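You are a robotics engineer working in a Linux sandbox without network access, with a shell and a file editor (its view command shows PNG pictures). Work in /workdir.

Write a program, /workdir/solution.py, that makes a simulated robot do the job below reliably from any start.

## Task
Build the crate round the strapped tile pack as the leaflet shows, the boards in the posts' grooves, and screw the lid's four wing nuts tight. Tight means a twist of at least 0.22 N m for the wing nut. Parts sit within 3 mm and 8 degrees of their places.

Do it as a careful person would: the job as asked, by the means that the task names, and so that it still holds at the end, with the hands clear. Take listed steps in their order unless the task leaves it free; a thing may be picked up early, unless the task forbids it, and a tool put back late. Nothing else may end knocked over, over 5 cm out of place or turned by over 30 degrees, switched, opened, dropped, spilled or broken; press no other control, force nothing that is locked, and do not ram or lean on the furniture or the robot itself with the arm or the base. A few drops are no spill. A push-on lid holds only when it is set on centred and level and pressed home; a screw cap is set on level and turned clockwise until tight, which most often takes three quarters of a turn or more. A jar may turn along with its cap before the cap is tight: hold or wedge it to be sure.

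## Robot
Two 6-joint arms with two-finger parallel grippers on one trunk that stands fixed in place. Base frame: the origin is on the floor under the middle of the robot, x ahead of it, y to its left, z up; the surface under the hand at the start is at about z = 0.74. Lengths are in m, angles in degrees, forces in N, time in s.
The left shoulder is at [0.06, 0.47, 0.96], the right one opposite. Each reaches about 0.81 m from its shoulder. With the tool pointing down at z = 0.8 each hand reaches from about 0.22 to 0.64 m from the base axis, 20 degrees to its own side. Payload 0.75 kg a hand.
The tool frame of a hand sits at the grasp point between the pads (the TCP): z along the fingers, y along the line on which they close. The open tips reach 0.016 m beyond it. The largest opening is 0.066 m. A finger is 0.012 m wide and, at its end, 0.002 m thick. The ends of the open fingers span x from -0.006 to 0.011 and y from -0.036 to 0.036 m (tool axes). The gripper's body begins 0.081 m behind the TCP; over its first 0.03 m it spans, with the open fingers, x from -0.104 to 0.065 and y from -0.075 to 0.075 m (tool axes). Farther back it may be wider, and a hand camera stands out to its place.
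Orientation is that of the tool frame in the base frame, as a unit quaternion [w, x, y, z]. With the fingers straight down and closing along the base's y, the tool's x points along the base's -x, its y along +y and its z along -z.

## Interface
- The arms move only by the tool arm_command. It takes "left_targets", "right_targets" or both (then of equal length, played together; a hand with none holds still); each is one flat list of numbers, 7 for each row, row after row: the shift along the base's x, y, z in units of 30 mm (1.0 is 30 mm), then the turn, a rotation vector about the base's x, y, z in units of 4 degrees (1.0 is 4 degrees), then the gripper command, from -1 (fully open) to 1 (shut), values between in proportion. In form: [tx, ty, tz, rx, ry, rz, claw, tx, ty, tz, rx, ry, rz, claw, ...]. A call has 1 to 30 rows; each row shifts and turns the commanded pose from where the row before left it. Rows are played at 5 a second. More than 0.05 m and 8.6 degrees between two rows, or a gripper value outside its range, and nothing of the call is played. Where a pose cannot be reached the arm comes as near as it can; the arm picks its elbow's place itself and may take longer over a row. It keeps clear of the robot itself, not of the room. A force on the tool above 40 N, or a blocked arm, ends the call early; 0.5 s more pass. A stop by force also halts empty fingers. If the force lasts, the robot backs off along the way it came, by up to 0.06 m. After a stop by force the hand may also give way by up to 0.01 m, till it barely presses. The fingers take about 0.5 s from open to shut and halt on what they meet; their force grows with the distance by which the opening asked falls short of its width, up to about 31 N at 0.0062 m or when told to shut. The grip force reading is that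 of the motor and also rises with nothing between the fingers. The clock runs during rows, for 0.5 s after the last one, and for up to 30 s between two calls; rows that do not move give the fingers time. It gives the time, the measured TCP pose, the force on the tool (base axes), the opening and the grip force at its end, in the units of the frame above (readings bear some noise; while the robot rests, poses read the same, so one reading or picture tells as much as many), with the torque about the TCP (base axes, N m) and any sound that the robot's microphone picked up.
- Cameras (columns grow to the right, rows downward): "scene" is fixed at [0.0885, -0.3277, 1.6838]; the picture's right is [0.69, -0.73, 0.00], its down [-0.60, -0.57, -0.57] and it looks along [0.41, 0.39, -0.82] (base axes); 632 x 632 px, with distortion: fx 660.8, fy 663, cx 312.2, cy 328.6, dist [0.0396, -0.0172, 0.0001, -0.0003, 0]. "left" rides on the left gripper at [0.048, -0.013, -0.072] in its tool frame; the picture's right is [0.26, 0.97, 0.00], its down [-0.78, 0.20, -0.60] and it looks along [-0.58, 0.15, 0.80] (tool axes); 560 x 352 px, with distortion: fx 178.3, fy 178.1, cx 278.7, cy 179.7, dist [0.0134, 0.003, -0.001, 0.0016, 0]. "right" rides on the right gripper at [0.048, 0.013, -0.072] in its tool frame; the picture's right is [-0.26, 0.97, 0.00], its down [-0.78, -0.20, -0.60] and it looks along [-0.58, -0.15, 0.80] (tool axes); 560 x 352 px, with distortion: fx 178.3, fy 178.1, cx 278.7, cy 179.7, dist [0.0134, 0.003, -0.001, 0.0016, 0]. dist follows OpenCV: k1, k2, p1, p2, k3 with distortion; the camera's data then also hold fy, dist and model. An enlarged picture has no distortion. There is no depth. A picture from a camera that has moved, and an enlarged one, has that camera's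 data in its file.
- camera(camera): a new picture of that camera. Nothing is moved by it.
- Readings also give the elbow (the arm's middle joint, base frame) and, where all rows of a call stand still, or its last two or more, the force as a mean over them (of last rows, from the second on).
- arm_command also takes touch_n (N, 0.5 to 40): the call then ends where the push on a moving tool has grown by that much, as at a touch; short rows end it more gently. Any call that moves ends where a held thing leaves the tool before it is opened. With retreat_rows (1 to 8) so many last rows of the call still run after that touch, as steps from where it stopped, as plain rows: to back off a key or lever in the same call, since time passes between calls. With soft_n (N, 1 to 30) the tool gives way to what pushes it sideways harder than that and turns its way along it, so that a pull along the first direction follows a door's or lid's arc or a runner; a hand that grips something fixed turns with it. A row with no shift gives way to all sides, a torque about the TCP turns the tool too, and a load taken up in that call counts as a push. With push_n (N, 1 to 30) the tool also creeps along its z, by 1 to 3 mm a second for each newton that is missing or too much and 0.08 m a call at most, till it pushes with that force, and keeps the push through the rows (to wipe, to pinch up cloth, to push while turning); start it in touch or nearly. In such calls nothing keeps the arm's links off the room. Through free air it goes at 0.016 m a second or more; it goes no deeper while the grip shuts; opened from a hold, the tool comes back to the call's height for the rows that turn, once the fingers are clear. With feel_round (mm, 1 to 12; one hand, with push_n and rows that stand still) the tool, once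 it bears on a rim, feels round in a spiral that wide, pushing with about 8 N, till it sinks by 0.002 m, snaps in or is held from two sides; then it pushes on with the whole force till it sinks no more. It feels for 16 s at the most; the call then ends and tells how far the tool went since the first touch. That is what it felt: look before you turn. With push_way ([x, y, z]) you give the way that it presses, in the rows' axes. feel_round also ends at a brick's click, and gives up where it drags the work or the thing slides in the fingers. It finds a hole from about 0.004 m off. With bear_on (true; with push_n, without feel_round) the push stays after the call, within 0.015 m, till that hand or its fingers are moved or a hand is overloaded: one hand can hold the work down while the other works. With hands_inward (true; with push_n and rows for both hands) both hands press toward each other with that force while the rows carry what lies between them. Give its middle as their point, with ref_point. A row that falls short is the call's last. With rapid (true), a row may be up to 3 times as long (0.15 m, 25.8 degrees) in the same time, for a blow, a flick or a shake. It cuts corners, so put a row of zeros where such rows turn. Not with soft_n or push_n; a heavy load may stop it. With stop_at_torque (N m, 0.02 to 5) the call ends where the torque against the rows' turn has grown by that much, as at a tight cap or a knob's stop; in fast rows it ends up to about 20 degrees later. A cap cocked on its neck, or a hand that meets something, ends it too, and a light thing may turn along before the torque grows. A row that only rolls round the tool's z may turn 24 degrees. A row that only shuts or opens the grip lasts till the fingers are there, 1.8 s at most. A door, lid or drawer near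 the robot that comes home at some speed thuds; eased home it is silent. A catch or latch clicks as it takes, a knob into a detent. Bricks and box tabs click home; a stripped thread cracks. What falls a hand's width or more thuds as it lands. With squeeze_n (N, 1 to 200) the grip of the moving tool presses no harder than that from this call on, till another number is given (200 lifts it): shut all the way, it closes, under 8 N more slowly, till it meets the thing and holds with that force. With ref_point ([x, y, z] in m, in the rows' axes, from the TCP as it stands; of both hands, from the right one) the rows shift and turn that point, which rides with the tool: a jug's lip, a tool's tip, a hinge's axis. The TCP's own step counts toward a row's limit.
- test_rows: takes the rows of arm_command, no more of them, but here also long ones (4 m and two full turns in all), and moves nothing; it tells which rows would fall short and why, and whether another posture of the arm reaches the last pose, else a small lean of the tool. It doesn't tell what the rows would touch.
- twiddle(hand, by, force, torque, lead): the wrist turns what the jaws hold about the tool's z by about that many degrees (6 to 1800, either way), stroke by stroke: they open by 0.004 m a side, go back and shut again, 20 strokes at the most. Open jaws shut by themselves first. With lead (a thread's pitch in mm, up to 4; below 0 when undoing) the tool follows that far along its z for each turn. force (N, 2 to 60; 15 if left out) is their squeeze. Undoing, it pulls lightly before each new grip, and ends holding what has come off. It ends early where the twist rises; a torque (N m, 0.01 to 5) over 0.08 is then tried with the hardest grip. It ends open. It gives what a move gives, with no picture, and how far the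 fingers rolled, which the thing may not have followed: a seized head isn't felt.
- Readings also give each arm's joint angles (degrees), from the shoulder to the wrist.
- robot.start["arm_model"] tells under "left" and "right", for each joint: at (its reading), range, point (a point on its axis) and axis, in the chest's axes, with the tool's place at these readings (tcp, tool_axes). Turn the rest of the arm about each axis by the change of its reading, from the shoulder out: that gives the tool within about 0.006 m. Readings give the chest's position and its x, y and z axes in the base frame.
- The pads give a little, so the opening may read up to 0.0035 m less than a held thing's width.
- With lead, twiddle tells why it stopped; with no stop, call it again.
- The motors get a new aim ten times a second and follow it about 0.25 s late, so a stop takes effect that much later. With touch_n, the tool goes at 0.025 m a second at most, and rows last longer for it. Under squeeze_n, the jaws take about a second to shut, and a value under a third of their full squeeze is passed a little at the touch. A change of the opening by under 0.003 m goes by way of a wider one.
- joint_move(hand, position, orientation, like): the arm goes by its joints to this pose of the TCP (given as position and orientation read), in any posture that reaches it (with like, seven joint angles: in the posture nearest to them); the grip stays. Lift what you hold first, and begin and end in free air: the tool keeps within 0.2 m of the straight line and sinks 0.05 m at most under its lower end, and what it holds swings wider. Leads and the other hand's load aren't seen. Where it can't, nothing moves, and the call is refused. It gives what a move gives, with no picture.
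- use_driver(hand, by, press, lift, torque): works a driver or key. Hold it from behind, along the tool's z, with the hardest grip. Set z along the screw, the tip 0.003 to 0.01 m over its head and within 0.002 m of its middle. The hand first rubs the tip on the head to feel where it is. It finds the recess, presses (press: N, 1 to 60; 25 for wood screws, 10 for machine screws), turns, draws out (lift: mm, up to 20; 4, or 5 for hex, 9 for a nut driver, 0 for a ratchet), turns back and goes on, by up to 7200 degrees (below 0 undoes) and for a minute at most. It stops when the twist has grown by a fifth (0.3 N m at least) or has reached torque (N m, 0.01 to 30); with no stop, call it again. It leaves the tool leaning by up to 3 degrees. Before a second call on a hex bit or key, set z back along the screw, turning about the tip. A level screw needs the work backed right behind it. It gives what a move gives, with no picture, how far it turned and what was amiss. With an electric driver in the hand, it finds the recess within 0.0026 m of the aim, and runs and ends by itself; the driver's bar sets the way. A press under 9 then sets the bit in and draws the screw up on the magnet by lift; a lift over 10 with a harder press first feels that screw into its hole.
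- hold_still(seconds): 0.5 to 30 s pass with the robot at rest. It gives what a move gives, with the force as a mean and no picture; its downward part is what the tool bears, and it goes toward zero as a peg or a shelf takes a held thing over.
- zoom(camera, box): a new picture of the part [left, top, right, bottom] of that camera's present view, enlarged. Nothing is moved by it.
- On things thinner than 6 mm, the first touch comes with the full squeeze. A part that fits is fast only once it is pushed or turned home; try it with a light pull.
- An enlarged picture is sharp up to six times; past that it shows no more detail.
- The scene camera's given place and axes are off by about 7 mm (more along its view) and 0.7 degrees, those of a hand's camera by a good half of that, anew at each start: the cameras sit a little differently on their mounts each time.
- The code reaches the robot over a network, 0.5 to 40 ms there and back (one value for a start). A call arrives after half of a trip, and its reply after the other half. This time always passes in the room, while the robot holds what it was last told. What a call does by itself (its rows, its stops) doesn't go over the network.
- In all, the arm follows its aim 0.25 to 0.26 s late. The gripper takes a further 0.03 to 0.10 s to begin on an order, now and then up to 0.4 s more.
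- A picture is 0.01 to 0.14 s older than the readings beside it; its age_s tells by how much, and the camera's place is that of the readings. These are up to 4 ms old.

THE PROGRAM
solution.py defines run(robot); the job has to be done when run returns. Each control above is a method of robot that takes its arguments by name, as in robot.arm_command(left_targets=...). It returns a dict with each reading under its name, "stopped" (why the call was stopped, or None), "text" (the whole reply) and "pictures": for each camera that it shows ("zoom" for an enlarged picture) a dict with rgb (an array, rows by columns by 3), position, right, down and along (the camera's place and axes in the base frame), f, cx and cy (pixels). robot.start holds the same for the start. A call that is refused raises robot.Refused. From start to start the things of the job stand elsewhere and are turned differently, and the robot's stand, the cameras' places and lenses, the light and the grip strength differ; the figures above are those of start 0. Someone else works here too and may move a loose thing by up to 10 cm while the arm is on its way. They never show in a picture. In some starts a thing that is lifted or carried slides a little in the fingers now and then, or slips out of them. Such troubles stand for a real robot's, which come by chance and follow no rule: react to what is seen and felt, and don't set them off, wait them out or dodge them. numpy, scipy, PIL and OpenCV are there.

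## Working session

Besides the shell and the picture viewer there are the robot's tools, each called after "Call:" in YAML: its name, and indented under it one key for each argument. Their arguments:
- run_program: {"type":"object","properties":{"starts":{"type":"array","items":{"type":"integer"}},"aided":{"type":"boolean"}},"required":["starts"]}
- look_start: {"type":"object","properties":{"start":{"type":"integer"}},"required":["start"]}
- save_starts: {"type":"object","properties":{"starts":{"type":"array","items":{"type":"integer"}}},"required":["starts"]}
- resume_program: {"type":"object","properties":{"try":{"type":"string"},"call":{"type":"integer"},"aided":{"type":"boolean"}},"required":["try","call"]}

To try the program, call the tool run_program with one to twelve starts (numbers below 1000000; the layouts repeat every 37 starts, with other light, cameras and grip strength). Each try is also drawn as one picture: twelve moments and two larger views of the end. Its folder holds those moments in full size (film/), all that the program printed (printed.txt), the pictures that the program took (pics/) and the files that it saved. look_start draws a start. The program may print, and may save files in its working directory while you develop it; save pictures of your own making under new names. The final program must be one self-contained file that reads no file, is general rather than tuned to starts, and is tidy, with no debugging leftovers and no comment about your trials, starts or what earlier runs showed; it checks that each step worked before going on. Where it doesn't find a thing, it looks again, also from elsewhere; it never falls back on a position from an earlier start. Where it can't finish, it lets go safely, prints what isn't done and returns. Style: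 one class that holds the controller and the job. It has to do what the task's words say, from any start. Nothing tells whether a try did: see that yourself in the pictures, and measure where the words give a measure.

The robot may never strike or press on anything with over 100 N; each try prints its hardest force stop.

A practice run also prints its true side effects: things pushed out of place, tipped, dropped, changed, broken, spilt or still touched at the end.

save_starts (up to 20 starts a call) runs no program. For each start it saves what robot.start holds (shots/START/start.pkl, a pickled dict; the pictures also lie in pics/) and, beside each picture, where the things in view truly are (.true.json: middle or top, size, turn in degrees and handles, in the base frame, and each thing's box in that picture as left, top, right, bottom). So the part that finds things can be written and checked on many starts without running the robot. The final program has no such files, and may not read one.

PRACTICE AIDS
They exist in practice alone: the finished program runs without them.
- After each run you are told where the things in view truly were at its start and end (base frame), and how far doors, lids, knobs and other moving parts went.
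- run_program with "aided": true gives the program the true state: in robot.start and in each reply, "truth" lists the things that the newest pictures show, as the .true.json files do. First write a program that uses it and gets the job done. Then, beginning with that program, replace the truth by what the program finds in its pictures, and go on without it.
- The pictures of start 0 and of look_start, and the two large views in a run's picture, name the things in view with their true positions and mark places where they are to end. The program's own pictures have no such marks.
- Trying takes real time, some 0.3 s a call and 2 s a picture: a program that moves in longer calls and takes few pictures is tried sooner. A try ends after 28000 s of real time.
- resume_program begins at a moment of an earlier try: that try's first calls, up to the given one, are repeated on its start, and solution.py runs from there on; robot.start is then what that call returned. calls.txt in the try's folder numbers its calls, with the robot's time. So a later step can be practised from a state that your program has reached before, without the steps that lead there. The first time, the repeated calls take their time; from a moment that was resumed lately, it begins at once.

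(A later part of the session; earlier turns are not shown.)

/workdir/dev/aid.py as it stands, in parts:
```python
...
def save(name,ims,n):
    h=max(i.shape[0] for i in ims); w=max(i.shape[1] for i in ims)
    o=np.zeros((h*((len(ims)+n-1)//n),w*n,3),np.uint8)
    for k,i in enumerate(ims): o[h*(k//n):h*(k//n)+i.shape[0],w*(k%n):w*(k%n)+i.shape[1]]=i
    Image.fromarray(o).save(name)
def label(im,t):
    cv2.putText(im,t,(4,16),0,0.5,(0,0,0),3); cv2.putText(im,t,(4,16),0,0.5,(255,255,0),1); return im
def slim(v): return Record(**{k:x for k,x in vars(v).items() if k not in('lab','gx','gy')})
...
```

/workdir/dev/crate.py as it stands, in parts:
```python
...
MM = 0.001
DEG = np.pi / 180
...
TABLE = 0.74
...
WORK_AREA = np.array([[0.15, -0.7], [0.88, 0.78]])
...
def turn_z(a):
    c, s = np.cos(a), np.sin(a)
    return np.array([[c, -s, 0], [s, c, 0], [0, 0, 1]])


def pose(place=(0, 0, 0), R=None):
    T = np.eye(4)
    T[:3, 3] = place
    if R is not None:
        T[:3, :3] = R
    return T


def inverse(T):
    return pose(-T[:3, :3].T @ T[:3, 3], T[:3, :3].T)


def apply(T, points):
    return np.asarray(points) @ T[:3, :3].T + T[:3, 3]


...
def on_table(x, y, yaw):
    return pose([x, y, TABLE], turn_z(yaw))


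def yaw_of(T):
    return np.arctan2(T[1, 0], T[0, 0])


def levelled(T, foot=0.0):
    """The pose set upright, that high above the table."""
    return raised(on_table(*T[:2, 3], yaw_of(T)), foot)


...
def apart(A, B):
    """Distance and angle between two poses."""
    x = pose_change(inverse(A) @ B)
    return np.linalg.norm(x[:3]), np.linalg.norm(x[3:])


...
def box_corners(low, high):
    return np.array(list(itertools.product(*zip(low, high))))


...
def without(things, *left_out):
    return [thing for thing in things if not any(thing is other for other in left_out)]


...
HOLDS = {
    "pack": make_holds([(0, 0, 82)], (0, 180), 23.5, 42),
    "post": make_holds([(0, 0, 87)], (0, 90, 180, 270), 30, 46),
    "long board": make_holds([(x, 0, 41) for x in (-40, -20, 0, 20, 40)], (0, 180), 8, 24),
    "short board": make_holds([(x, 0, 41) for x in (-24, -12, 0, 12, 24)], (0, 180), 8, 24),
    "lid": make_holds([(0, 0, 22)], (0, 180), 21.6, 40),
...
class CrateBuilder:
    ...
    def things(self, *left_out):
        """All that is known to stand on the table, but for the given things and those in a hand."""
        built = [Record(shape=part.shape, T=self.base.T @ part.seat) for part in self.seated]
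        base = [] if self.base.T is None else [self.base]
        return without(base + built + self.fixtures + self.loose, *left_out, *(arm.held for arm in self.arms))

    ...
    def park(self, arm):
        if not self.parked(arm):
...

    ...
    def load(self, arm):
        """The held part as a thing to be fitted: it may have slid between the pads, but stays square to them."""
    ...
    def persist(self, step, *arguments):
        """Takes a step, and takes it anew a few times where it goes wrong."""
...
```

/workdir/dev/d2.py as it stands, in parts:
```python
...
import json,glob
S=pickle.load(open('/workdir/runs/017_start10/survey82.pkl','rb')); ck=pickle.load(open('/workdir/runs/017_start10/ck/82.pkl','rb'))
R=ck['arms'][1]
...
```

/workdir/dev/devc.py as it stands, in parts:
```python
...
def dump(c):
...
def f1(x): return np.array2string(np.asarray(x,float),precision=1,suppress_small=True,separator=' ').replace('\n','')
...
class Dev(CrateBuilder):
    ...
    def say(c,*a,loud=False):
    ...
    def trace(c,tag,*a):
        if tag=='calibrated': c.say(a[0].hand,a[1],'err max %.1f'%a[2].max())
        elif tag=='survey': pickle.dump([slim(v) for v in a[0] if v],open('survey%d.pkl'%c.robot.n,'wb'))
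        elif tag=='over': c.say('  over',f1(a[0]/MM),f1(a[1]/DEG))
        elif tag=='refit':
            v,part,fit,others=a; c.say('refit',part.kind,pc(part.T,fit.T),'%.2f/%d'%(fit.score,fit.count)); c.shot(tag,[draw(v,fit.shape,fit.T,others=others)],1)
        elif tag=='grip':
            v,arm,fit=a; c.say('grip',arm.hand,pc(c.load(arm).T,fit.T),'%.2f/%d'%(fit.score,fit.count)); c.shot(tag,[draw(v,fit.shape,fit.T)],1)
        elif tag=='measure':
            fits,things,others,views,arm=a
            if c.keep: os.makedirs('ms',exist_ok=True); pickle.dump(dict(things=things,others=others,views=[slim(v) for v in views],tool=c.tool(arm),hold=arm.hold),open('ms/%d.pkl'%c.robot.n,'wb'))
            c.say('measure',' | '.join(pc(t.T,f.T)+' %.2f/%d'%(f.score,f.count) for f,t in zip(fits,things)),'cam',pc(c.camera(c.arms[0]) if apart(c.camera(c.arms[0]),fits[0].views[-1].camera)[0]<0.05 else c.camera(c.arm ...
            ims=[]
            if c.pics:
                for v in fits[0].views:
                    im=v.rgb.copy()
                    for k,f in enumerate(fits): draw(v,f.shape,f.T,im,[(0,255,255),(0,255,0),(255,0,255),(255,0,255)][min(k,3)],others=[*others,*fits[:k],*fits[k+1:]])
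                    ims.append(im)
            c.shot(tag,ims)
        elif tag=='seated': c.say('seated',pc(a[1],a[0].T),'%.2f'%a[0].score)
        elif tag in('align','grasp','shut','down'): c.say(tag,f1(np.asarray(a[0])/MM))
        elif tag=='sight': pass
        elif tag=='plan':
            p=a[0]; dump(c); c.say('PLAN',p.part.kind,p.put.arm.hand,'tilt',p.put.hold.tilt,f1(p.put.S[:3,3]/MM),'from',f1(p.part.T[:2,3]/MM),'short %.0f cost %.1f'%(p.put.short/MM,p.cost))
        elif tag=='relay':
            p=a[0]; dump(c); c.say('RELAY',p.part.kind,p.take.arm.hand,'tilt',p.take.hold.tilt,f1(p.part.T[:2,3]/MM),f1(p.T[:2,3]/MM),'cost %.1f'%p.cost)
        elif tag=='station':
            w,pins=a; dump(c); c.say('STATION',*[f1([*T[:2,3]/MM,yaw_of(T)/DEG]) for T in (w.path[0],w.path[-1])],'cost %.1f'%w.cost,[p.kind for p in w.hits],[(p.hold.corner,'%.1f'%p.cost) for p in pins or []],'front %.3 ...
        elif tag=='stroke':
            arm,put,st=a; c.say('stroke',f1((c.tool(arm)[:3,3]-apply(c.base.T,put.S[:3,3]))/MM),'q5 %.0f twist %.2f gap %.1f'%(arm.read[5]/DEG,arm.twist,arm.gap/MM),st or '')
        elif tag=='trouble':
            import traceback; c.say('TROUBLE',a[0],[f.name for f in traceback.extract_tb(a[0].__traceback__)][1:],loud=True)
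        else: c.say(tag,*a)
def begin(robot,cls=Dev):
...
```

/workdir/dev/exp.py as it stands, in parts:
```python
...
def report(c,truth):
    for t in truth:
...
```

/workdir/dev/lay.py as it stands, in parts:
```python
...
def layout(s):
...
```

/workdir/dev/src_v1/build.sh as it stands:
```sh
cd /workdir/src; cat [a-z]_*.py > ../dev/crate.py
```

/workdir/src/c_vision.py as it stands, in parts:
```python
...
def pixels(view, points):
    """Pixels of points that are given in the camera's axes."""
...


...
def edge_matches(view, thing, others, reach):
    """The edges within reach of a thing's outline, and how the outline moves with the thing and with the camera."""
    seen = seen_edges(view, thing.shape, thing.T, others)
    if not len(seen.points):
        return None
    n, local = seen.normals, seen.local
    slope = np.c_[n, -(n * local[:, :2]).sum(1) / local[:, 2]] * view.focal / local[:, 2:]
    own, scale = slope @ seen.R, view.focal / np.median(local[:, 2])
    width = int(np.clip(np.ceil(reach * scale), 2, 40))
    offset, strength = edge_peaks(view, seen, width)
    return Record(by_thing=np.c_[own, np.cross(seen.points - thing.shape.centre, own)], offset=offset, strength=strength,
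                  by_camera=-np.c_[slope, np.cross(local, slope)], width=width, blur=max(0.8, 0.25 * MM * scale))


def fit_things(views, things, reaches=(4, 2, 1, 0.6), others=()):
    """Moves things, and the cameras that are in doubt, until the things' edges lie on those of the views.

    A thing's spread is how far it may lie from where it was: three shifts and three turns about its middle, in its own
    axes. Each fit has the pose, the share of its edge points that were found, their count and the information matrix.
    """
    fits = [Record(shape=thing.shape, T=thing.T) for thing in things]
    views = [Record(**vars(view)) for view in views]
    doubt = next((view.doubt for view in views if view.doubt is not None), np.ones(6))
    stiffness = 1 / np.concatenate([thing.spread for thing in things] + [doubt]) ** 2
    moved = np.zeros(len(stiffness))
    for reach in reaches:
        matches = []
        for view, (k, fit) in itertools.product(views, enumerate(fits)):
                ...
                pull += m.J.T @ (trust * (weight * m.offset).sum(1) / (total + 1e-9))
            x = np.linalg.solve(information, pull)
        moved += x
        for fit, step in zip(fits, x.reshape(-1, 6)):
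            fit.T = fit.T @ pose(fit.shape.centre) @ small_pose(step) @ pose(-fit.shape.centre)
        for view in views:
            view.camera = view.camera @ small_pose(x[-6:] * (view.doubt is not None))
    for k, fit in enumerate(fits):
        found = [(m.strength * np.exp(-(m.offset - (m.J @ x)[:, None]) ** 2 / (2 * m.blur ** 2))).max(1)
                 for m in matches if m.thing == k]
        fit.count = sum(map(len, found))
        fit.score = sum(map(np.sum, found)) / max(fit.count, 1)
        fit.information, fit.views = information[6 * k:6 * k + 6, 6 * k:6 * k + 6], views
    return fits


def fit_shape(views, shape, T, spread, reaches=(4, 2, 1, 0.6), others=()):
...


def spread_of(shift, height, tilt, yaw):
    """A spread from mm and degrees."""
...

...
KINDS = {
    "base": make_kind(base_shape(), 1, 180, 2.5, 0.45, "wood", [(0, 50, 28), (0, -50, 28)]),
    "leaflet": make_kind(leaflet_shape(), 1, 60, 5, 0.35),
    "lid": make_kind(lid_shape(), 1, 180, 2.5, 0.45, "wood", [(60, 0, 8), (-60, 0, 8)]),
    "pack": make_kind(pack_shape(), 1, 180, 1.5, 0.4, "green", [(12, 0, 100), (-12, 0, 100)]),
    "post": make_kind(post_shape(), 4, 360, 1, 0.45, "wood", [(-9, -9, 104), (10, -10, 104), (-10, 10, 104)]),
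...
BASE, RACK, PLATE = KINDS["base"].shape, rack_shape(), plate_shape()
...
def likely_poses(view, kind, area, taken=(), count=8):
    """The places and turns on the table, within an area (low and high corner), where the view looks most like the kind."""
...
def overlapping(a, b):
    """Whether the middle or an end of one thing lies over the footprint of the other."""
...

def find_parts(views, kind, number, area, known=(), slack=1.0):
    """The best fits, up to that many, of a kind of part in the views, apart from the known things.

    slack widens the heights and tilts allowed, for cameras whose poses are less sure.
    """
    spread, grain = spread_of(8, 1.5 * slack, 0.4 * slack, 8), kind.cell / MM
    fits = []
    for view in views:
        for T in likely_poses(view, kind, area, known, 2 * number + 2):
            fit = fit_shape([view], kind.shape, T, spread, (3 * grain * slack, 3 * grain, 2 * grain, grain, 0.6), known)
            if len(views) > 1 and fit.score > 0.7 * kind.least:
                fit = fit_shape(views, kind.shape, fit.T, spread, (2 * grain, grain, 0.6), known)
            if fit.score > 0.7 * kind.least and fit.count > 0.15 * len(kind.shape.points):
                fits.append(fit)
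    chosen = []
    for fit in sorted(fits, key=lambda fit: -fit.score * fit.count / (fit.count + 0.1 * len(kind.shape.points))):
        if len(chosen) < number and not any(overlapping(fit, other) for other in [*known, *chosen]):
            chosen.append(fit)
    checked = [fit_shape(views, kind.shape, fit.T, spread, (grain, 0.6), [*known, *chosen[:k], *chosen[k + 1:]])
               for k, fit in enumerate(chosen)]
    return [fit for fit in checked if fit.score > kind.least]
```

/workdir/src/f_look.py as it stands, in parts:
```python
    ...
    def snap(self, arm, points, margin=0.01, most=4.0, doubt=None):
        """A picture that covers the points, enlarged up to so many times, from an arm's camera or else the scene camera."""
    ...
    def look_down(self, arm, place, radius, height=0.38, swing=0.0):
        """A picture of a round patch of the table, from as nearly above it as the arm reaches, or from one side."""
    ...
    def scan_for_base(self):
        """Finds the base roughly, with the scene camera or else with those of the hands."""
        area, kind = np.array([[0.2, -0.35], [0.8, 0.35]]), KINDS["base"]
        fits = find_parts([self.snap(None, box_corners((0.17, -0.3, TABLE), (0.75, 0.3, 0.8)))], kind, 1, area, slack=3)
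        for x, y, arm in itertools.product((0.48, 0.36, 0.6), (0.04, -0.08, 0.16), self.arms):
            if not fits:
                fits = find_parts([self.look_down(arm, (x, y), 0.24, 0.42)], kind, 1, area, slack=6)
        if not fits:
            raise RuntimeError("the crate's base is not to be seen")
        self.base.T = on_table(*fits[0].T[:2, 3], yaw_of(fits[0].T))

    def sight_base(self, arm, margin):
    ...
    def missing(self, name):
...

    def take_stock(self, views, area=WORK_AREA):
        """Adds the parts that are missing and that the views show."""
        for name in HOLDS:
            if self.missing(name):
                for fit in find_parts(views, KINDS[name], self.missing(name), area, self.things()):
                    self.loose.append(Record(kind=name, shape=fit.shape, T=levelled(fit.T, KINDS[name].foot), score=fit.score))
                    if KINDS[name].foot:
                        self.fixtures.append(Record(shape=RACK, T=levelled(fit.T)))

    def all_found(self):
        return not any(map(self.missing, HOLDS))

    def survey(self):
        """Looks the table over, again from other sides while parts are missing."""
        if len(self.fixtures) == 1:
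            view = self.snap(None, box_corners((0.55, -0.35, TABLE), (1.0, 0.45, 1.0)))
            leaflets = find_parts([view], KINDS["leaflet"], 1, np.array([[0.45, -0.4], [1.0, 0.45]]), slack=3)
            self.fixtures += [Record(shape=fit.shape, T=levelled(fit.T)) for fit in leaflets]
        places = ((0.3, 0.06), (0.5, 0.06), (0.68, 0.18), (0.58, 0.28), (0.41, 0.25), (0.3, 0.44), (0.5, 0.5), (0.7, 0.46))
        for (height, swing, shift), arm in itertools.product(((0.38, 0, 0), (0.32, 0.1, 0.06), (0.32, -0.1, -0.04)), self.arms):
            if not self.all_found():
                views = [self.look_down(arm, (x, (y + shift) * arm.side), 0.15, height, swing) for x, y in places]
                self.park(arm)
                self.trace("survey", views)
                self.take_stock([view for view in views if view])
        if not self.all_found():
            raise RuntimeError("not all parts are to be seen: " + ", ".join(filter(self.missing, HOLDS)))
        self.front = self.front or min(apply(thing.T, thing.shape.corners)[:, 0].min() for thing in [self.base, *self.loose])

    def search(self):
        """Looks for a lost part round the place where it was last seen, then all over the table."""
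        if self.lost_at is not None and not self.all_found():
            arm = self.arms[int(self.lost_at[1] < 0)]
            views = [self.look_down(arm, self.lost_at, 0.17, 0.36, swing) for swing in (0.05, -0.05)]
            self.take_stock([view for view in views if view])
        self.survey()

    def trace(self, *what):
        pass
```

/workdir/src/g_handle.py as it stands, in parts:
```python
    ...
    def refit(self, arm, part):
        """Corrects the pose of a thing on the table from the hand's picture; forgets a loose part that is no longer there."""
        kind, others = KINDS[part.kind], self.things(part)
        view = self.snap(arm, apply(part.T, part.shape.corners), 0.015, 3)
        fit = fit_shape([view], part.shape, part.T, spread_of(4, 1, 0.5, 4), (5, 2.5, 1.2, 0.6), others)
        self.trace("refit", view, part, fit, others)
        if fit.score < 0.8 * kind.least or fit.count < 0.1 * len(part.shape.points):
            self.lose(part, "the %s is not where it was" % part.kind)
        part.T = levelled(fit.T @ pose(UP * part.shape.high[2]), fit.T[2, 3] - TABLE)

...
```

Call:
run_program:
  starts: [0,2,5,14,26,32]

```text
start 0: the program ran to its end; ended at 130 s after 83 calls; force stops 0; side effects: none; picture: runs/031_start0/film.png
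truly, at the start (base frame, m): crate base middle [0.495, 0.088, 0.815], turned -89.0 degrees; strapped tile pack middle [0.549, 0.462, 0.79], turned -33.0 degrees; grooved post middle [0.455, 0.267, 0.792], turned 82.0 degrees; grooved post middle [0.348, 0.129, 0.792], turned -2.0 degrees; grooved post middle [0.674, 0.348, 0.792], turned 88.0 degrees; grooved post middle [0.503, 0.561, 0.792], turned 1.0 degrees; long side board middle [0.513, 0.277, 0.774], turned -91.0 degrees; long side board middle [0.553, 0.276, 0.774], turned -91.0 degrees; long side board middle [0.593, 0.275, 0.774], turned -91.0 degrees; long side board middle [0.633, 0.275, 0.774], turned -91.0 degrees; short side board middle [0.304, -0.133, 0.774], turned -20.0 degrees; short side board middle [0.318, -0.095, 0.774], turned -20.0 degrees; short side board middle [0.332, -0.058, 0.774], turned -20.0 degrees; short side board middle [0.346, -0.02, 0.774], turned -20.0 degrees; crate lid middle [0.53, -0.154, 0.756], turned 89.0 degrees; wing nut middle [0.361, -0.233, 0.75], turned -31.0 degrees
truly, at the end (base frame, m): crate base middle [0.495, 0.088, 0.815], turned -89.0 degrees; strapped tile pack middle [0.549, 0.462, 0.79], turned -33.0 degrees; grooved post middle [0.455, 0.267, 0.792], turned 82.0 degrees; grooved post middle [0.348, 0.129, 0.792], turned -2.0 degrees; grooved post middle [0.674, 0.348, 0.792], turned 88.0 degrees; grooved post middle [0.503, 0.561, 0.792], turned 1.0 degrees; long side board middle [0.513, 0.277, 0.774], turned -91.0 degrees; long side board middle [0.553, 0.276, 0.774], turned -91.0 degrees; long side board middle [0.593, 0.275, 0.774], turned -91.0 degrees; long side board middle [0.633, 0.275, 0.774], turned -91.0 degrees; short side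 board middle [0.304, -0.133, 0.774], turned -20.0 degrees; short side board middle [0.318, -0.095, 0.774], turned -20.0 degrees; short side board middle [0.332, -0.058, 0.774], turned -20.0 degrees; short side board middle [0.346, -0.02, 0.774], turned -20.0 degrees; crate lid middle [0.53, -0.154, 0.756], turned 89.0 degrees; wing nut middle [0.361, -0.233, 0.75], turned -31.0 degrees
83 130s {} 10 front 0.262261688110359 {'pack': 0.71, 'post': 0.68, 'long board': 0.48, 'short board': 0.5, 'lid': 0.72, 'nut': 0.31}

start 2: the program ran to its end; ended at 154 s after 95 calls; force stops 0; side effects: none; picture: runs/031_start2/film.png
truly, at the start (base frame, m): crate base middle [0.513, 0.061, 0.815], turned 171.0 degrees; strapped tile pack middle [0.555, 0.365, 0.79], turned 17.0 degrees; grooved post middle [0.353, 0.069, 0.792], turned 60.0 degrees; grooved post middle [0.429, 0.456, 0.792], turned -100.0 degrees; grooved post middle [0.275, 0.117, 0.792], turned -154.0 degrees; grooved post middle [0.403, 0.276, 0.792], turned -116.0 degrees; long side board middle [0.464, 0.244, 0.774], turned -93.0 degrees; long side board middle [0.504, 0.242, 0.774], turned -93.0 degrees; long side board middle [0.544, 0.24, 0.774], turned -93.0 degrees; long side board middle [0.584, 0.238, 0.774], turned -93.0 degrees; short side board middle [0.34, -0.269, 0.774], turned 7.0 degrees; short side board middle [0.336, -0.229, 0.774], turned 7.0 degrees; short side board middle [0.331, -0.189, 0.774], turned 7.0 degrees; short side board middle [0.326, -0.15, 0.774], turned 7.0 degrees; crate lid middle [0.483, -0.151, 0.756], turned 94.0 degrees; wing nut middle [0.254, -0.203, 0.75], turned 103.0 degrees
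truly, at the end (base frame, m): crate base middle [0.513, 0.061, 0.815], turned 171.0 degrees; strapped tile pack middle [0.555, 0.365, 0.79], turned 17.0 degrees; grooved post middle [0.353, 0.069, 0.792], turned 60.0 degrees; grooved post middle [0.429, 0.456, 0.792], turned -100.0 degrees; grooved post middle [0.275, 0.117, 0.792], turned -154.0 degrees; grooved post middle [0.403, 0.276, 0.792], turned -116.0 degrees; long side board middle [0.464, 0.244, 0.774], turned -93.0 degrees; long side board middle [0.504, 0.242, 0.774], turned -93.0 degrees; long side board middle [0.544, 0.24, 0.774], turned -93.0 degrees; long side board middle [0.584, 0.238, 0.774], turned -93.0 degrees; short side board middle [0.34, -0.269, 0.774], turned 7.0 degrees; short side board middle [0.336, -0.229, 0.774], turned 7.0 degrees; short side board middle [0.331, -0.189, 0.774], turned 7.0 degrees; short side board middle [0.326, -0.15, 0.774], turned 7.0 degrees; crate lid middle [0.483, -0.151, 0.756], turned 94.0 degrees; wing nut middle [0.254, -0.203, 0.75], turned 103.0 degrees
95 154s {} 10 front 0.2151904302315024 {'pack': 0.72, 'post': 0.62, 'long board': 0.49, 'short board': 0.51, 'lid': 0.82, 'nut': 0.42}

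start 5: the program ran to its end; ended at 144 s after 91 calls; force stops 0; side effects: none; picture: runs/031_start5/film.png
truly, at the start (base frame, m): crate base middle [0.542, -0.078, 0.815], turned 87.0 degrees; strapped tile pack middle [0.66, 0.384, 0.79], turned 18.0 degrees; grooved post middle [0.401, 0.39, 0.792], turned -70.0 degrees; grooved post middle [0.388, 0.229, 0.792], turned -179.0 degrees; grooved post middle [0.415, 0.027, 0.792], turned -157.0 degrees; grooved post middle [0.423, 0.176, 0.792], turned -61.0 degrees; long side board middle [0.555, 0.248, 0.774], turned -88.0 degrees; long side board middle [0.595, 0.249, 0.774], turned -88.0 degrees; long side board middle [0.635, 0.251, 0.774], turned -88.0 degrees; long side board middle [0.675, 0.252, 0.774], turned -88.0 degrees; short side board middle [0.353, -0.322, 0.774], turned 0.0 degrees; short side board middle [0.353, -0.282, 0.774], turned 0.0 degrees; short side board middle [0.353, -0.242, 0.774], turned 0.0 degrees; short side board middle [0.353, -0.202, 0.774], turned 0.0 degrees; crate lid middle [0.597, -0.293, 0.756], turned -178.0 degrees; wing nut middle [0.405, -0.035, 0.75], turned 52.0 degrees
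truly, at the end (base frame, m): crate base middle [0.542, -0.078, 0.815], turned 87.0 degrees; strapped tile pack middle [0.66, 0.384, 0.79], turned 18.0 degrees; grooved post middle [0.401, 0.39, 0.792], turned -70.0 degrees; grooved post middle [0.388, 0.229, 0.792], turned -179.0 degrees; grooved post middle [0.415, 0.027, 0.792], turned -157.0 degrees; grooved post middle [0.423, 0.176, 0.792], turned -61.0 degrees; long side board middle [0.555, 0.248, 0.774], turned -88.0 degrees; long side board middle [0.595, 0.249, 0.774], turned -88.0 degrees; long side board middle [0.635, 0.251, 0.774], turned -88.0 degrees; long side board middle [0.675, 0.252, 0.774], turned -88.0 degrees; short side board middle [0.353, -0.322, 0.774], turned 0.0 degrees; short side board middle [0.353, -0.282, 0.774], turned 0.0 degrees; short side board middle [0.353, -0.242, 0.774], turned 0.0 degrees; short side board middle [0.353, -0.202, 0.774], turned 0.0 degrees; crate lid middle [0.597, -0.293, 0.756], turned -178.0 degrees; wing nut middle [0.405, -0.035, 0.75], turned 52.0 degrees
91 144s {} 10 front 0.2511548111749316 {'pack': 0.62, 'post': 0.59, 'long board': 0.45, 'short board': 0.49, 'lid': 0.66, 'nut': 0.34}

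start 14: the program crashed; ended at 639 s after 439 calls; force stops 0; side effects: none; picture: runs/031_start14/film.png
truly, at the start (base frame, m): crate base middle [0.556, 0.111, 0.815], turned 94.0 degrees; strapped tile pack middle [0.558, 0.531, 0.79], turned -30.0 degrees; grooved post middle [0.374, 0.357, 0.792], turned -50.0 degrees; grooved post middle [0.429, 0.507, 0.792], turned 178.0 degrees; grooved post middle [0.313, 0.263, 0.792], turned 11.0 degrees; grooved post middle [0.419, 0.68, 0.792], turned 14.0 degrees; long side board middle [0.481, 0.362, 0.774], turned -121.0 degrees; long side board middle [0.515, 0.341, 0.774], turned -121.0 degrees; long side board middle [0.549, 0.321, 0.774], turned -121.0 degrees; long side board middle [0.584, 0.3, 0.774], turned -121.0 degrees; short side board middle [0.297, -0.166, 0.774], turned -23.0 degrees; short side board middle [0.313, -0.13, 0.774], turned -23.0 degrees; short side board middle [0.329, -0.093, 0.774], turned -23.0 degrees; short side board middle [0.344, -0.056, 0.774], turned -23.0 degrees; crate lid middle [0.509, -0.136, 0.756], turned -1.0 degrees; wing nut middle [0.704, -0.268, 0.75], turned -20.0 degrees
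truly, at the end (base frame, m): crate base middle [0.556, 0.111, 0.815], turned 94.0 degrees; strapped tile pack middle [0.558, 0.531, 0.79], turned -30.0 degrees; grooved post middle [0.374, 0.357, 0.792], turned -50.0 degrees; grooved post middle [0.429, 0.507, 0.792], turned 178.0 degrees; grooved post middle [0.313, 0.263, 0.792], turned 11.0 degrees; grooved post middle [0.419, 0.68, 0.792], turned 14.0 degrees; long side board middle [0.481, 0.362, 0.774], turned -121.0 degrees; long side board middle [0.515, 0.341, 0.774], turned -121.0 degrees; long side board middle [0.549, 0.321, 0.774], turned -121.0 degrees; long side board middle [0.584, 0.3, 0.774], turned -121.0 degrees; short side board middle [0.297, -0.166, 0.774], turned -23.0 degrees; short side board middle [0.313, -0.13, 0.774], turned -23.0 degrees; short side board middle [0.329, -0.093, 0.774], turned -23.0 degrees; short side board middle [0.344, -0.056, 0.774], turned -23.0 degrees; crate lid middle [0.509, -0.136, 0.756], turned -1.0 degrees; wing nut middle [0.704, -0.268, 0.75], turned -20.0 degrees
145 232s TROUBLE not all parts are to be seen: post ['survey']
243 368s TROUBLE not all parts are to be seen: post ['recover', 'search', 'survey']
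341 505s TROUBLE not all parts are to be seen: post ['recover', 'search', 'survey']
439 639s TROUBLE not all parts are to be seen: post ['recover', 'search', 'survey']
439 639s {'post': 1} 10 front None {'pack': 0.67, 'post': 0.7, 'long board': 0.46, 'short board': 0.47, 'lid': 0.75, 'nut': 0.45}
Traceback (most recent call last):
  File "solution.py", line 6, in run
    c.persist(c.prepare); c.persist(c.survey)
                          ~~~~~~~~~^^^^^^^^^^
  File "/workdir/dev/crate.py", line 1597, in persist
    raise RuntimeError(trouble)
RuntimeError: not all parts are to be seen: post

start 26: the program ran to its end; ended at 222 s after 144 calls; force stops 0; side effects: none; picture: runs/031_start26/film.png
truly, at the start (base frame, m): crate base middle [0.507, -0.04, 0.815], turned 26.0 degrees; strapped tile pack middle [0.588, 0.297, 0.79], turned -21.0 degrees; grooved post middle [0.285, 0.246, 0.792], turned -133.0 degrees; grooved post middle [0.268, -0.008, 0.792], turned 109.0 degrees; grooved post middle [0.34, 0.031, 0.792], turned -127.0 degrees; grooved post middle [0.345, 0.319, 0.792], turned 154.0 degrees; long side board middle [0.407, 0.161, 0.774], turned -91.0 degrees; long side board middle [0.447, 0.16, 0.774], turned -91.0 degrees; long side board middle [0.487, 0.16, 0.774], turned -91.0 degrees; long side board middle [0.527, 0.159, 0.774], turned -91.0 degrees; short side board middle [0.367, -0.316, 0.774], turned 34.0 degrees; short side board middle [0.344, -0.283, 0.774], turned 34.0 degrees; short side board middle [0.322, -0.25, 0.774], turned 34.0 degrees; short side board middle [0.3, -0.216, 0.774], turned 34.0 degrees; crate lid middle [0.522, -0.268, 0.756], turned -88.0 degrees; wing nut middle [0.446, -0.469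, 0.75], turned 113.0 degrees
truly, at the end (base frame, m): crate base middle [0.507, -0.04, 0.815], turned 26.0 degrees; strapped tile pack middle [0.588, 0.297, 0.79], turned -21.0 degrees; grooved post middle [0.285, 0.246, 0.792], turned -133.0 degrees; grooved post middle [0.268, -0.008, 0.792], turned 109.0 degrees; grooved post middle [0.34, 0.031, 0.792], turned -127.0 degrees; grooved post middle [0.345, 0.319, 0.792], turned 154.0 degrees; long side board middle [0.407, 0.161, 0.774], turned -91.0 degrees; long side board middle [0.447, 0.16, 0.774], turned -91.0 degrees; long side board middle [0.487, 0.16, 0.774], turned -91.0 degrees; long side board middle [0.527, 0.159, 0.774], turned -91.0 degrees; short side board middle [0.367, -0.316, 0.774], turned 34.0 degrees; short side board middle [0.344, -0.283, 0.774], turned 34.0 degrees; short side board middle [0.322, -0.25, 0.774], turned 34.0 degrees; short side board middle [0.3, -0.216, 0.774], turned 34.0 degrees; crate lid middle [0.522, -0.268, 0.756], turned -88.0 degrees; wing nut middle [0.446, -0.469, 0.75], turned 113.0 degrees
144 222s {} 10 front 0.19707081104210053 {'pack': 0.63, 'post': 0.64, 'long board': 0.49, 'short board': 0.49, 'lid': 0.71, 'nut': 0.3}

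start 32: the program ran to its end; ended at 196 s after 127 calls; force stops 0; side effects: none; picture: runs/031_start32/film.png
truly, at the start (base frame, m): crate base middle [0.546, -0.018, 0.815], turned 92.0 degrees; strapped tile pack middle [0.589, 0.379, 0.79], turned -8.0 degrees; grooved post middle [0.405, -0.02, 0.792], turned -107.0 degrees; grooved post middle [0.586, 0.321, 0.792], turned 16.0 degrees; grooved post middle [0.312, 0.187, 0.792], turned -35.0 degrees; grooved post middle [0.374, 0.225, 0.792], turned -140.0 degrees; long side board middle [0.618, 0.184, 0.774], turned -67.0 degrees; long side board middle [0.655, 0.2, 0.774], turned -67.0 degrees; long side board middle [0.692, 0.215, 0.774], turned -67.0 degrees; long side board middle [0.729, 0.231, 0.774], turned -67.0 degrees; short side board middle [0.368, -0.272, 0.774], turned -10.0 degrees; short side board middle [0.376, -0.233, 0.774], turned -10.0 degrees; short side board middle [0.383, -0.193, 0.774], turned -10.0 degrees; short side board middle [0.39, -0.154, 0.774], turned -10.0 degrees; crate lid middle [0.577, -0.263, 0.756], turned -79.0 degrees; wing nut middle [0.34, -0.052, 0.75], turned 116.0 degrees
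truly, at the end (base frame, m): crate base middle [0.546, -0.018, 0.815], turned 92.0 degrees; strapped tile pack middle [0.589, 0.379, 0.79], turned -8.0 degrees; grooved post middle [0.405, -0.02, 0.792], turned -107.0 degrees; grooved post middle [0.586, 0.321, 0.792], turned 16.0 degrees; grooved post middle [0.312, 0.187, 0.792], turned -35.0 degrees; grooved post middle [0.374, 0.225, 0.792], turned -140.0 degrees; long side board middle [0.618, 0.184, 0.774], turned -67.0 degrees; long side board middle [0.655, 0.2, 0.774], turned -67.0 degrees; long side board middle [0.692, 0.215, 0.774], turned -67.0 degrees; long side board middle [0.729, 0.231, 0.774], turned -67.0 degrees; short side board middle [0.368, -0.272, 0.774], turned -10.0 degrees; short side board middle [0.376, -0.233, 0.774], turned -10.0 degrees; short side board middle [0.383, -0.193, 0.774], turned -10.0 degrees; short side board middle [0.39, -0.154, 0.774], turned -10.0 degrees; crate lid middle [0.577, -0.263, 0.756], turned -79.0 degrees; wing nut middle [0.34, -0.052, 0.75], turned 116.0 degrees
127 196s {} 10 front 0.294751054209492 {'pack': 0.55, 'post': 0.5, 'long board': 0.48, 'short board': 0.48, 'lid': 0.58, 'nut': 0.32}
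```

```bash
cd /workdir; ls runs/031_start{0,14,26,32}/ | tr '\n' ' '
cat > dev/t_sv.py <<'E'
import sys,glob; from devc import *
from lay import layout
ims=[]
for run in sys.argv[1:]:
    d='/workdir/runs/'+run; s=int(run.split('start')[1])%37
    c=Dev.__new__(Dev); vars(c).update(pickle.load(open(max(glob.glob(d+'/ck/*.pkl'),key=lambda f:int(f.split('/')[-1][:-4])),'rb')))
    print(run); report(c,layout(s))
    views=[v for f in sorted(glob.glob(d+'/survey*.pkl'))[:4] for v in pickle.load(open(f,'rb'))]
    for p in c.loose:
        if p.kind=='nut':
            best=min(views,key=lambda v:np.linalg.norm((pixels(v,apply(inverse(v.camera),p.T[:3,3]))-v.size/2)/v.size))
            u=np.round(pixels(best,apply(inverse(best.camera),p.T[:3,3]+[0,0,.008]))).astype(int)+40
            im=np.pad(best.rgb,((40,40),(40,40),(0,0)))[u[1]-35:u[1]+35,u[0]-35:u[0]+35]
            ims.append(label(cv2.resize(im,None,fx=3,fy=3,interpolation=cv2.INTER_CUBIC),'%d %.2f %s'%(s,p.score,f1(p.T[:2,3]*100))))
save('a.png',ims,8)
E
cd dev; python3 t_sv.py 031_start0 031_start2 031_start5 031_start14 031_start26 031_start32
```

```text
runs/031_start0/: calls.txt ck film film.png log.txt pics printed.txt solution.py survey66.pkl survey83.pkl  runs/031_start14/: calls.txt ck film film.png log.txt pics printed.txt solution.py survey111.pkl survey128.pkl survey145.pkl survey162.pkl survey179.pkl survey192.pkl survey209.pkl survey226.pkl survey243.pkl survey260.pkl survey277.pkl survey290.pkl survey307.pkl survey324.pkl survey341.pkl survey358.pkl survey375.pkl survey388.pkl survey405.pkl survey422.pkl survey439.pkl survey64.pkl survey81.pkl survey94.pkl  runs/031_start26/: calls.txt ck film film.png log.txt pics printed.txt solution.py survey110.pkl survey127.pkl survey144.pkl survey63.pkl survey80.pkl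 survey93.pkl  runs/031_start32/: calls.txt ck film film.png log.txt pics printed.txt solution.py survey110.pkl survey127.pkl survey65.pkl survey82.pkl survey93.pkl 031_start0
base err [3.2  0.85] -0.2
nut err [ 16.03 -64.32] -31.8
missing {} fixtures 10 least {'pack': 0.71, 'post': 0.68, 'long board': 0.48, 'short board': 0.5, 'lid': 0.72, 'nut': 0.31}
031_start2
base err [-4.19 -0.94] -0.0
post err [-2.45 -0.29] 90.5
nut err [ 151.93 -232.92] -29.2
missing {} fixtures 10 least {'pack': 0.72, 'post': 0.62, 'long board': 0.49, 'short board': 0.51, 'lid': 0.82, 'nut': 0.42}
031_start5
base err [ 5.25 -2.49] -0.5
pack err [ 8.75 -3.48] -0.6
post err [ 9.15 -1.66] 0.4
missing {} fixtures 10 least {'pack': 0.62, 'post': 0.59, 'long board': 0.45, 'short board': 0.49, 'lid': 0.66, 'nut': 0.34}
031_start14
base err [11.42  4.64] 0.2
pack err [8.05 4.35] 0.3
post err [9.97 3.6 ] 0.2
post err [9.38 3.47] 0.2
post err [10.6   2.61] 1.0
post err [  19.38 -169.53] 164.2
long board err [9.38 3.95] 0.6
long board err [10.06  4.46] 0.7
long board err [10.48  4.37] 0.7
long board err [10.76  5.39] 0.8
short board err [11.68  0.75] 0.2
short board err [11.85  0.34] 0.0
short board err [11.22  1.35] 0.2
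short board err [12.89  2.99] 0.3
lid err [12.58  3.46] 0.8
nut err [ -7.37 210.21] -36.4
missing {'post': 1} fixtures 10 least {'pack': 0.67, 'post': 0.7, 'long board': 0.46, 'short board': 0.47, 'lid': 0.75, 'nut': 0.45}
031_start26
base err [4.82 3.03] -0.2
missing {} fixtures 10 least {'pack': 0.63, 'post': 0.64, 'long board': 0.49, 'short board': 0.49, 'lid': 0.71, 'nut': 0.3}
031_start32
base err [ 2.08 -2.96] -0.6
post err [ 3.42 -3.42] -90.2
missing {} fixtures 10 least {'pack': 0.55, 'post': 0.5, 'long board': 0.48, 'short board': 0.48, 'lid': 0.58, 'nut': 0.32}
```

View /workdir/dev/a.png

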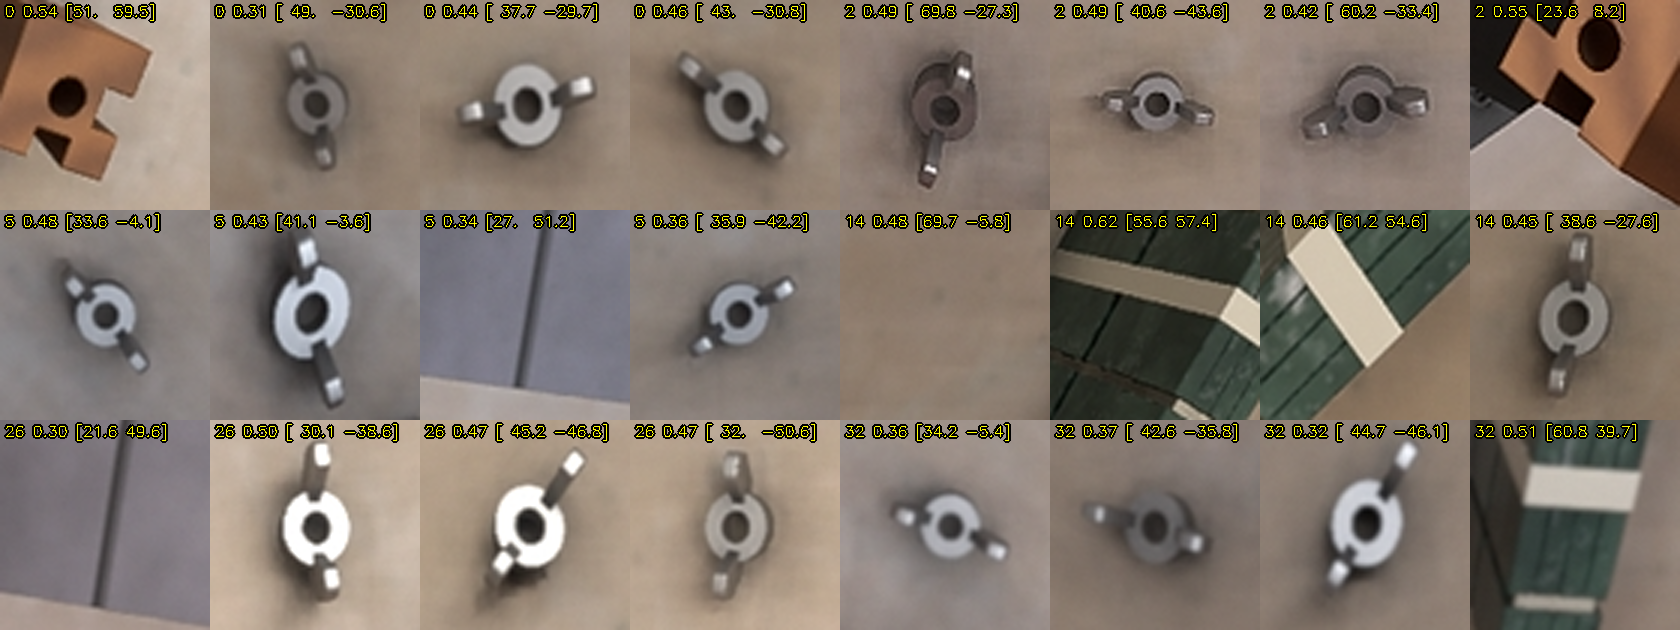

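```bash
cd /workdir
cat > dev/ed.py <<'E'
def sub(f,pairs):
    s=open(f).read()
    for a,b in pairs:
        assert a in s,(f,a)
        s=s.replace(a,b)
    open(f,'w').write(s)
def cut(f,a,b,new):
    s=open(f).read(); i=s.index(a); j=len(s) if b is None else s.index(b,i)
    open(f,'w').write(s[:i]+new+s[j:])
E
python3 - <<'E'
import sys; sys.path.insert(0,'dev')
from ed import *
sub('src/c_vision.py',[
('''    return Record(by_thing=np.c_[own, np.cross(seen.points - thing.shape.centre, own)], offset=offset, strength=strength,
''','''    levers, facing = seen.points - thing.shape.centre, own[:, :2] ** 2 / (own ** 2).sum(1, keepdims=True)
    return Record(by_thing=np.c_[own, np.cross(levers, own)], offset=offset, strength=strength,
                  sides=np.c_[facing * (levers[:, :2] > 0), facing * (levers[:, :2] < 0)],
'''),
('''    axes. Each fit has the pose, the share of its edge points that were found, their count and the information matrix.
''','''    axes. Each fit has the pose, the count of its edge points in view, the share of them that were found (score), that
    share on its weakest side, and the information matrix.
'''),
('''        found = [(m.strength * np.exp(-(m.offset - (m.J @ x)[:, None]) ** 2 / (2 * m.blur ** 2))).max(1)
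                 for m in matches if m.thing == k]
        fit.count = sum(map(len, found))
        fit.score = sum(map(np.sum, found)) / max(fit.count, 1)
''','''        own = [m for m in matches if m.thing == k]
        found = np.concatenate([[], *((m.strength * np.exp(-(m.offset - (m.J @ x)[:, None]) ** 2 / (2 * m.blur ** 2))).max(1) for m in own)])
        sides = np.vstack([np.zeros((0, 4)), *(m.sides for m in own)])
        fit.count, fit.score, fit.weakest = len(found), found.sum() / max(len(found), 1), (found @ sides / (sides.sum(0) + 1)).min()
'''),
])
cut('src/c_vision.py','def find_parts(',None,'''def find_parts(view, kind, number, area, known=(), slack=1.0):
    """Up to that many places, apart from the known things, where a part of the kind may stand; the likeliest first.

    slack widens the heights and tilts allowed, for cameras whose poses are less sure.
    """
    spread, grain = spread_of(8, 1.5 * slack, 0.4 * slack, 8), kind.cell / MM
    fits = [fit_shape([view], kind.shape, T, spread, (3 * grain * slack, 3 * grain, 2 * grain, grain, 0.6), known)
            for T in likely_poses(view, kind, area, known, number + 3)]
    chosen, size = [], len(kind.shape.points)
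    for fit in sorted(fits, key=lambda fit: -fit.score * fit.count / (fit.count + 0.1 * size)):
        if fit.score > 0.7 * kind.least and fit.count > 0.15 * size and not any(overlapping(fit, other) for other in [*known, *chosen]):
            chosen.append(fit)
    return chosen[:number]


def closest_fit(view, kind, T, others, reaches):
    """The best fit of a part that stands at about T or, if it is a post, turned from there by quarter turns."""
    turns = range(4 if kind is KINDS["post"] else 1)
    fits = [fit_shape([view], kind.shape, T @ pose(R=turn_z(k * np.pi / 2)), spread_of(4, 1, 0.5, 4), reaches, others) for k in turns]
    return max(fits, key=lambda fit: fit.score)
''')
sub('src/f_look.py',[
('''        fits = find_parts([self.snap(None, box_corners((0.17, -0.3, TABLE), (0.75, 0.3, 0.8)))], kind, 1, area, slack=3)
        for x, y, arm in itertools.product((0.48, 0.36, 0.6), (0.04, -0.08, 0.16), self.arms):
            if not fits:
                fits = find_parts([self.look_down(arm, (x, y), 0.24, 0.42)], kind, 1, area, slack=6)
        if not fits:
            raise RuntimeError("the crate's base is not to be seen")
        self.base.T = on_table(*fits[0].T[:2, 3], yaw_of(fits[0].T))
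''','''        views = (self.look_down(arm, (x, y), 0.24, 0.42) for x in (0.48, 0.36, 0.6) for y in (0.04, -0.08, 0.16) for arm in self.arms)
        for view in filter(None, itertools.chain([self.snap(None, box_corners((0.17, -0.3, TABLE), (0.75, 0.3, 0.8)))], views)):
            for fit in find_parts(view, kind, 1, area, slack=5):
                if fit.score > kind.least:
                    self.base.T = levelled(fit.T)
                    return
        raise RuntimeError("the crate's base is not to be seen")
'''),
])
cut('src/f_look.py','    def take_stock(','    def trace(','''    def all_found(self):
        return not any(map(self.missing, HOLDS))

    def take_stock(self, arm, place, radius=0.15, height=0.38, swing=0.0):
        """Looks at a patch of the table, and adds the missing parts that an enlarged picture bears out."""
        view = None if self.all_found() else self.look_down(arm, place, radius, height, swing)
        for name in filter(self.missing, HOLDS if view else ()):
            kind = KINDS[name]
            guesses = find_parts(view, kind, self.missing(name) + 1, WORK_AREA, self.things())
            for guess in itertools.takewhile(lambda _: self.missing(name), guesses):
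                close, others = self.snap(arm, apply(guess.T, kind.shape.corners), 0.01, 6), self.things() + without(guesses, guess)
                fit = closest_fit(close, kind, guess.T, others, (2, 1, 0.5))
                self.trace("stock", name, guess, close, fit, others)
                if fit.score > kind.least and fit.weakest > 0.2 and fit.count > 0.25 * len(kind.shape.points):
                    self.loose.append(Record(kind=name, shape=fit.shape, T=levelled(fit.T, kind.foot), score=fit.score))
                    if kind.foot:
                        self.fixtures.append(Record(shape=RACK, T=levelled(fit.T)))

    def survey(self):
        """Looks the table over, again from other sides while parts are missing."""
        if len(self.fixtures) == 1:
            view = self.snap(None, box_corners((0.55, -0.35, TABLE), (1.0, 0.45, 1.0)))
            leaflets = find_parts(view, KINDS["leaflet"], 1, np.array([[0.45, -0.4], [1.0, 0.45]]), slack=3)
            self.fixtures += [Record(shape=fit.shape, T=levelled(fit.T)) for fit in leaflets]
        places = ((0.54, 0.26), (0.35, 0.24), (0.3, 0.04), (0.5, 0.04), (0.7, 0.2), (0.7, 0.44), (0.5, 0.48), (0.3, 0.44), (0.42, 0.64))
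        for (height, swing, shift), arm in itertools.product(((0.38, 0, 0), (0.33, 0.08, 0.07), (0.33, -0.08, -0.07)), self.arms):
            for x, y in places:
                self.take_stock(arm, (x, (y + shift) * arm.side), 0.15, height, swing)
            self.park(arm)
        if not self.all_found():
            raise RuntimeError("not all parts are to be seen: " + ", ".join(filter(self.missing, HOLDS)))
        self.front = self.front or min(apply(thing.T, thing.shape.corners)[:, 0].min() for thing in [self.base, *self.loose])

    def search(self):
        """Looks for a lost part round the place where it was last seen, then all over the table."""
        if self.lost_at is not None:
            for swing in (0, 0.08, -0.08):
                self.take_stock(self.arms[int(self.lost_at[1] < 0)], self.lost_at, 0.18, 0.38, swing)
        if not self.all_found():
            self.survey()

''')
sub('src/g_handle.py',[
('''        fit = fit_shape([view], part.shape, part.T, spread_of(4, 1, 0.5, 4), (5, 2.5, 1.2, 0.6), others)
''','''        fit = closest_fit(view, kind, part.T, others, (5, 2.5, 1.2, 0.6))
'''),
('''        if fit.score < 0.8 * kind.least or fit.count < 0.1 * len(part.shape.points):''',
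'''        if fit.score < 0.8 * kind.least or fit.count < 0.1 * len(part.shape.points) or apart(fit.T, part.T)[1] > 30 * DEG:'''),
])
sub('dev/devc.py',[("        elif tag=='sight': pass\n","""        elif tag=='sight': pass
        elif tag=='stock':
            name,guess,close,fit,others=a; c.say('stock',name,f1([*fit.T[:2,3]/MM,yaw_of(fit.T)/DEG]),'wide %.2f/%.2f close %.2f/%.2f n %.2f'%(guess.score,guess.weakest,fit.score,fit.weakest,fit.count/len(fit.shape.points)))
            os.makedirs('st',exist_ok=True); pickle.dump(dict(name=name,guess=Record(T=guess.T,score=guess.score),close=slim(close),T=fit.T,score=fit.score,weakest=fit.weakest,n=fit.count/len(fit.shape.points),others=others),open('st/%d.pkl'%c.robot.n,'wb'))
"""),("'%.2f/%d'%(fit.score,fit.count)","'%.2f/%.2f/%d'%(fit.score,fit.weakest,fit.count)")])
E
sh src/build.sh
cat > solution.py <<'E'
import sys; sys.path.insert(0,'/workdir/dev')
from devc import *
def run(robot):
    c=begin(robot); t=time.process_time()
    try:
        c.persist(c.prepare); c.survey()
    except RuntimeError as e: print(e)
    finally:
        dump(c); c.say({k:c.missing(k) for k in HOLDS if c.missing(k)},len(c.fixtures),'cpu %.0f'%(time.process_time()-t),loud=True)
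E
cat > /tmp/t.py <<'E'
import sys,glob; sys.path.insert(0,'/workdir/dev')
from devc import *
d='/workdir/runs/031_start0'
c=Dev.__new__(Dev); vars(c).update(pickle.load(open(d+'/ck/83.pkl','rb')))
v=fat(pickle.load(open(d+'/survey66.pkl','rb'))[3])
for name in HOLDS:
    t=time.time(); g=find_parts(v,KINDS[name],5,WORK_AREA,[c.base]); print(name,'%.1fs'%(time.time()-t),[(f1(f.T[:2,3]/MM),round(f.score,2),round(f.weakest,2)) for f in g])
E
python3 /tmp/t.py
```

```text
pack 0.1s [('[550.8 463.8]', np.float64(0.84), np.float64(0.74))]
post 0.3s [('[677.1 350. ]', np.float64(0.71), np.float64(0.59))]
long board 0.3s [('[595.3 277.3]', np.float64(0.61), np.float64(0.49)), ('[635.  276.6]', np.float64(0.61), np.float64(0.45)), ('[555.5 277.8]', np.float64(0.58), np.float64(0.52)), ('[515.5 278.5]', np.float64(0.53), np.float64(0.5))]
short board 0.2s [('[596.1 297.4]', np.float64(0.49), np.float64(0.0)), ('[556.6 298.2]', np.float64(0.49), np.float64(0.0)), ('[634.7 256. ]', np.float64(0.47), np.float64(0.0)), ('[515.8 298.7]', np.float64(0.47), np.float64(0.0)), ('[509.5 203.5]', np.float64(0.33), np.float64(0.0))]
lid 0.2s []
nut 0.4s [('[593.5 498.1]', np.float64(0.23), np.float64(0.16))]
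```

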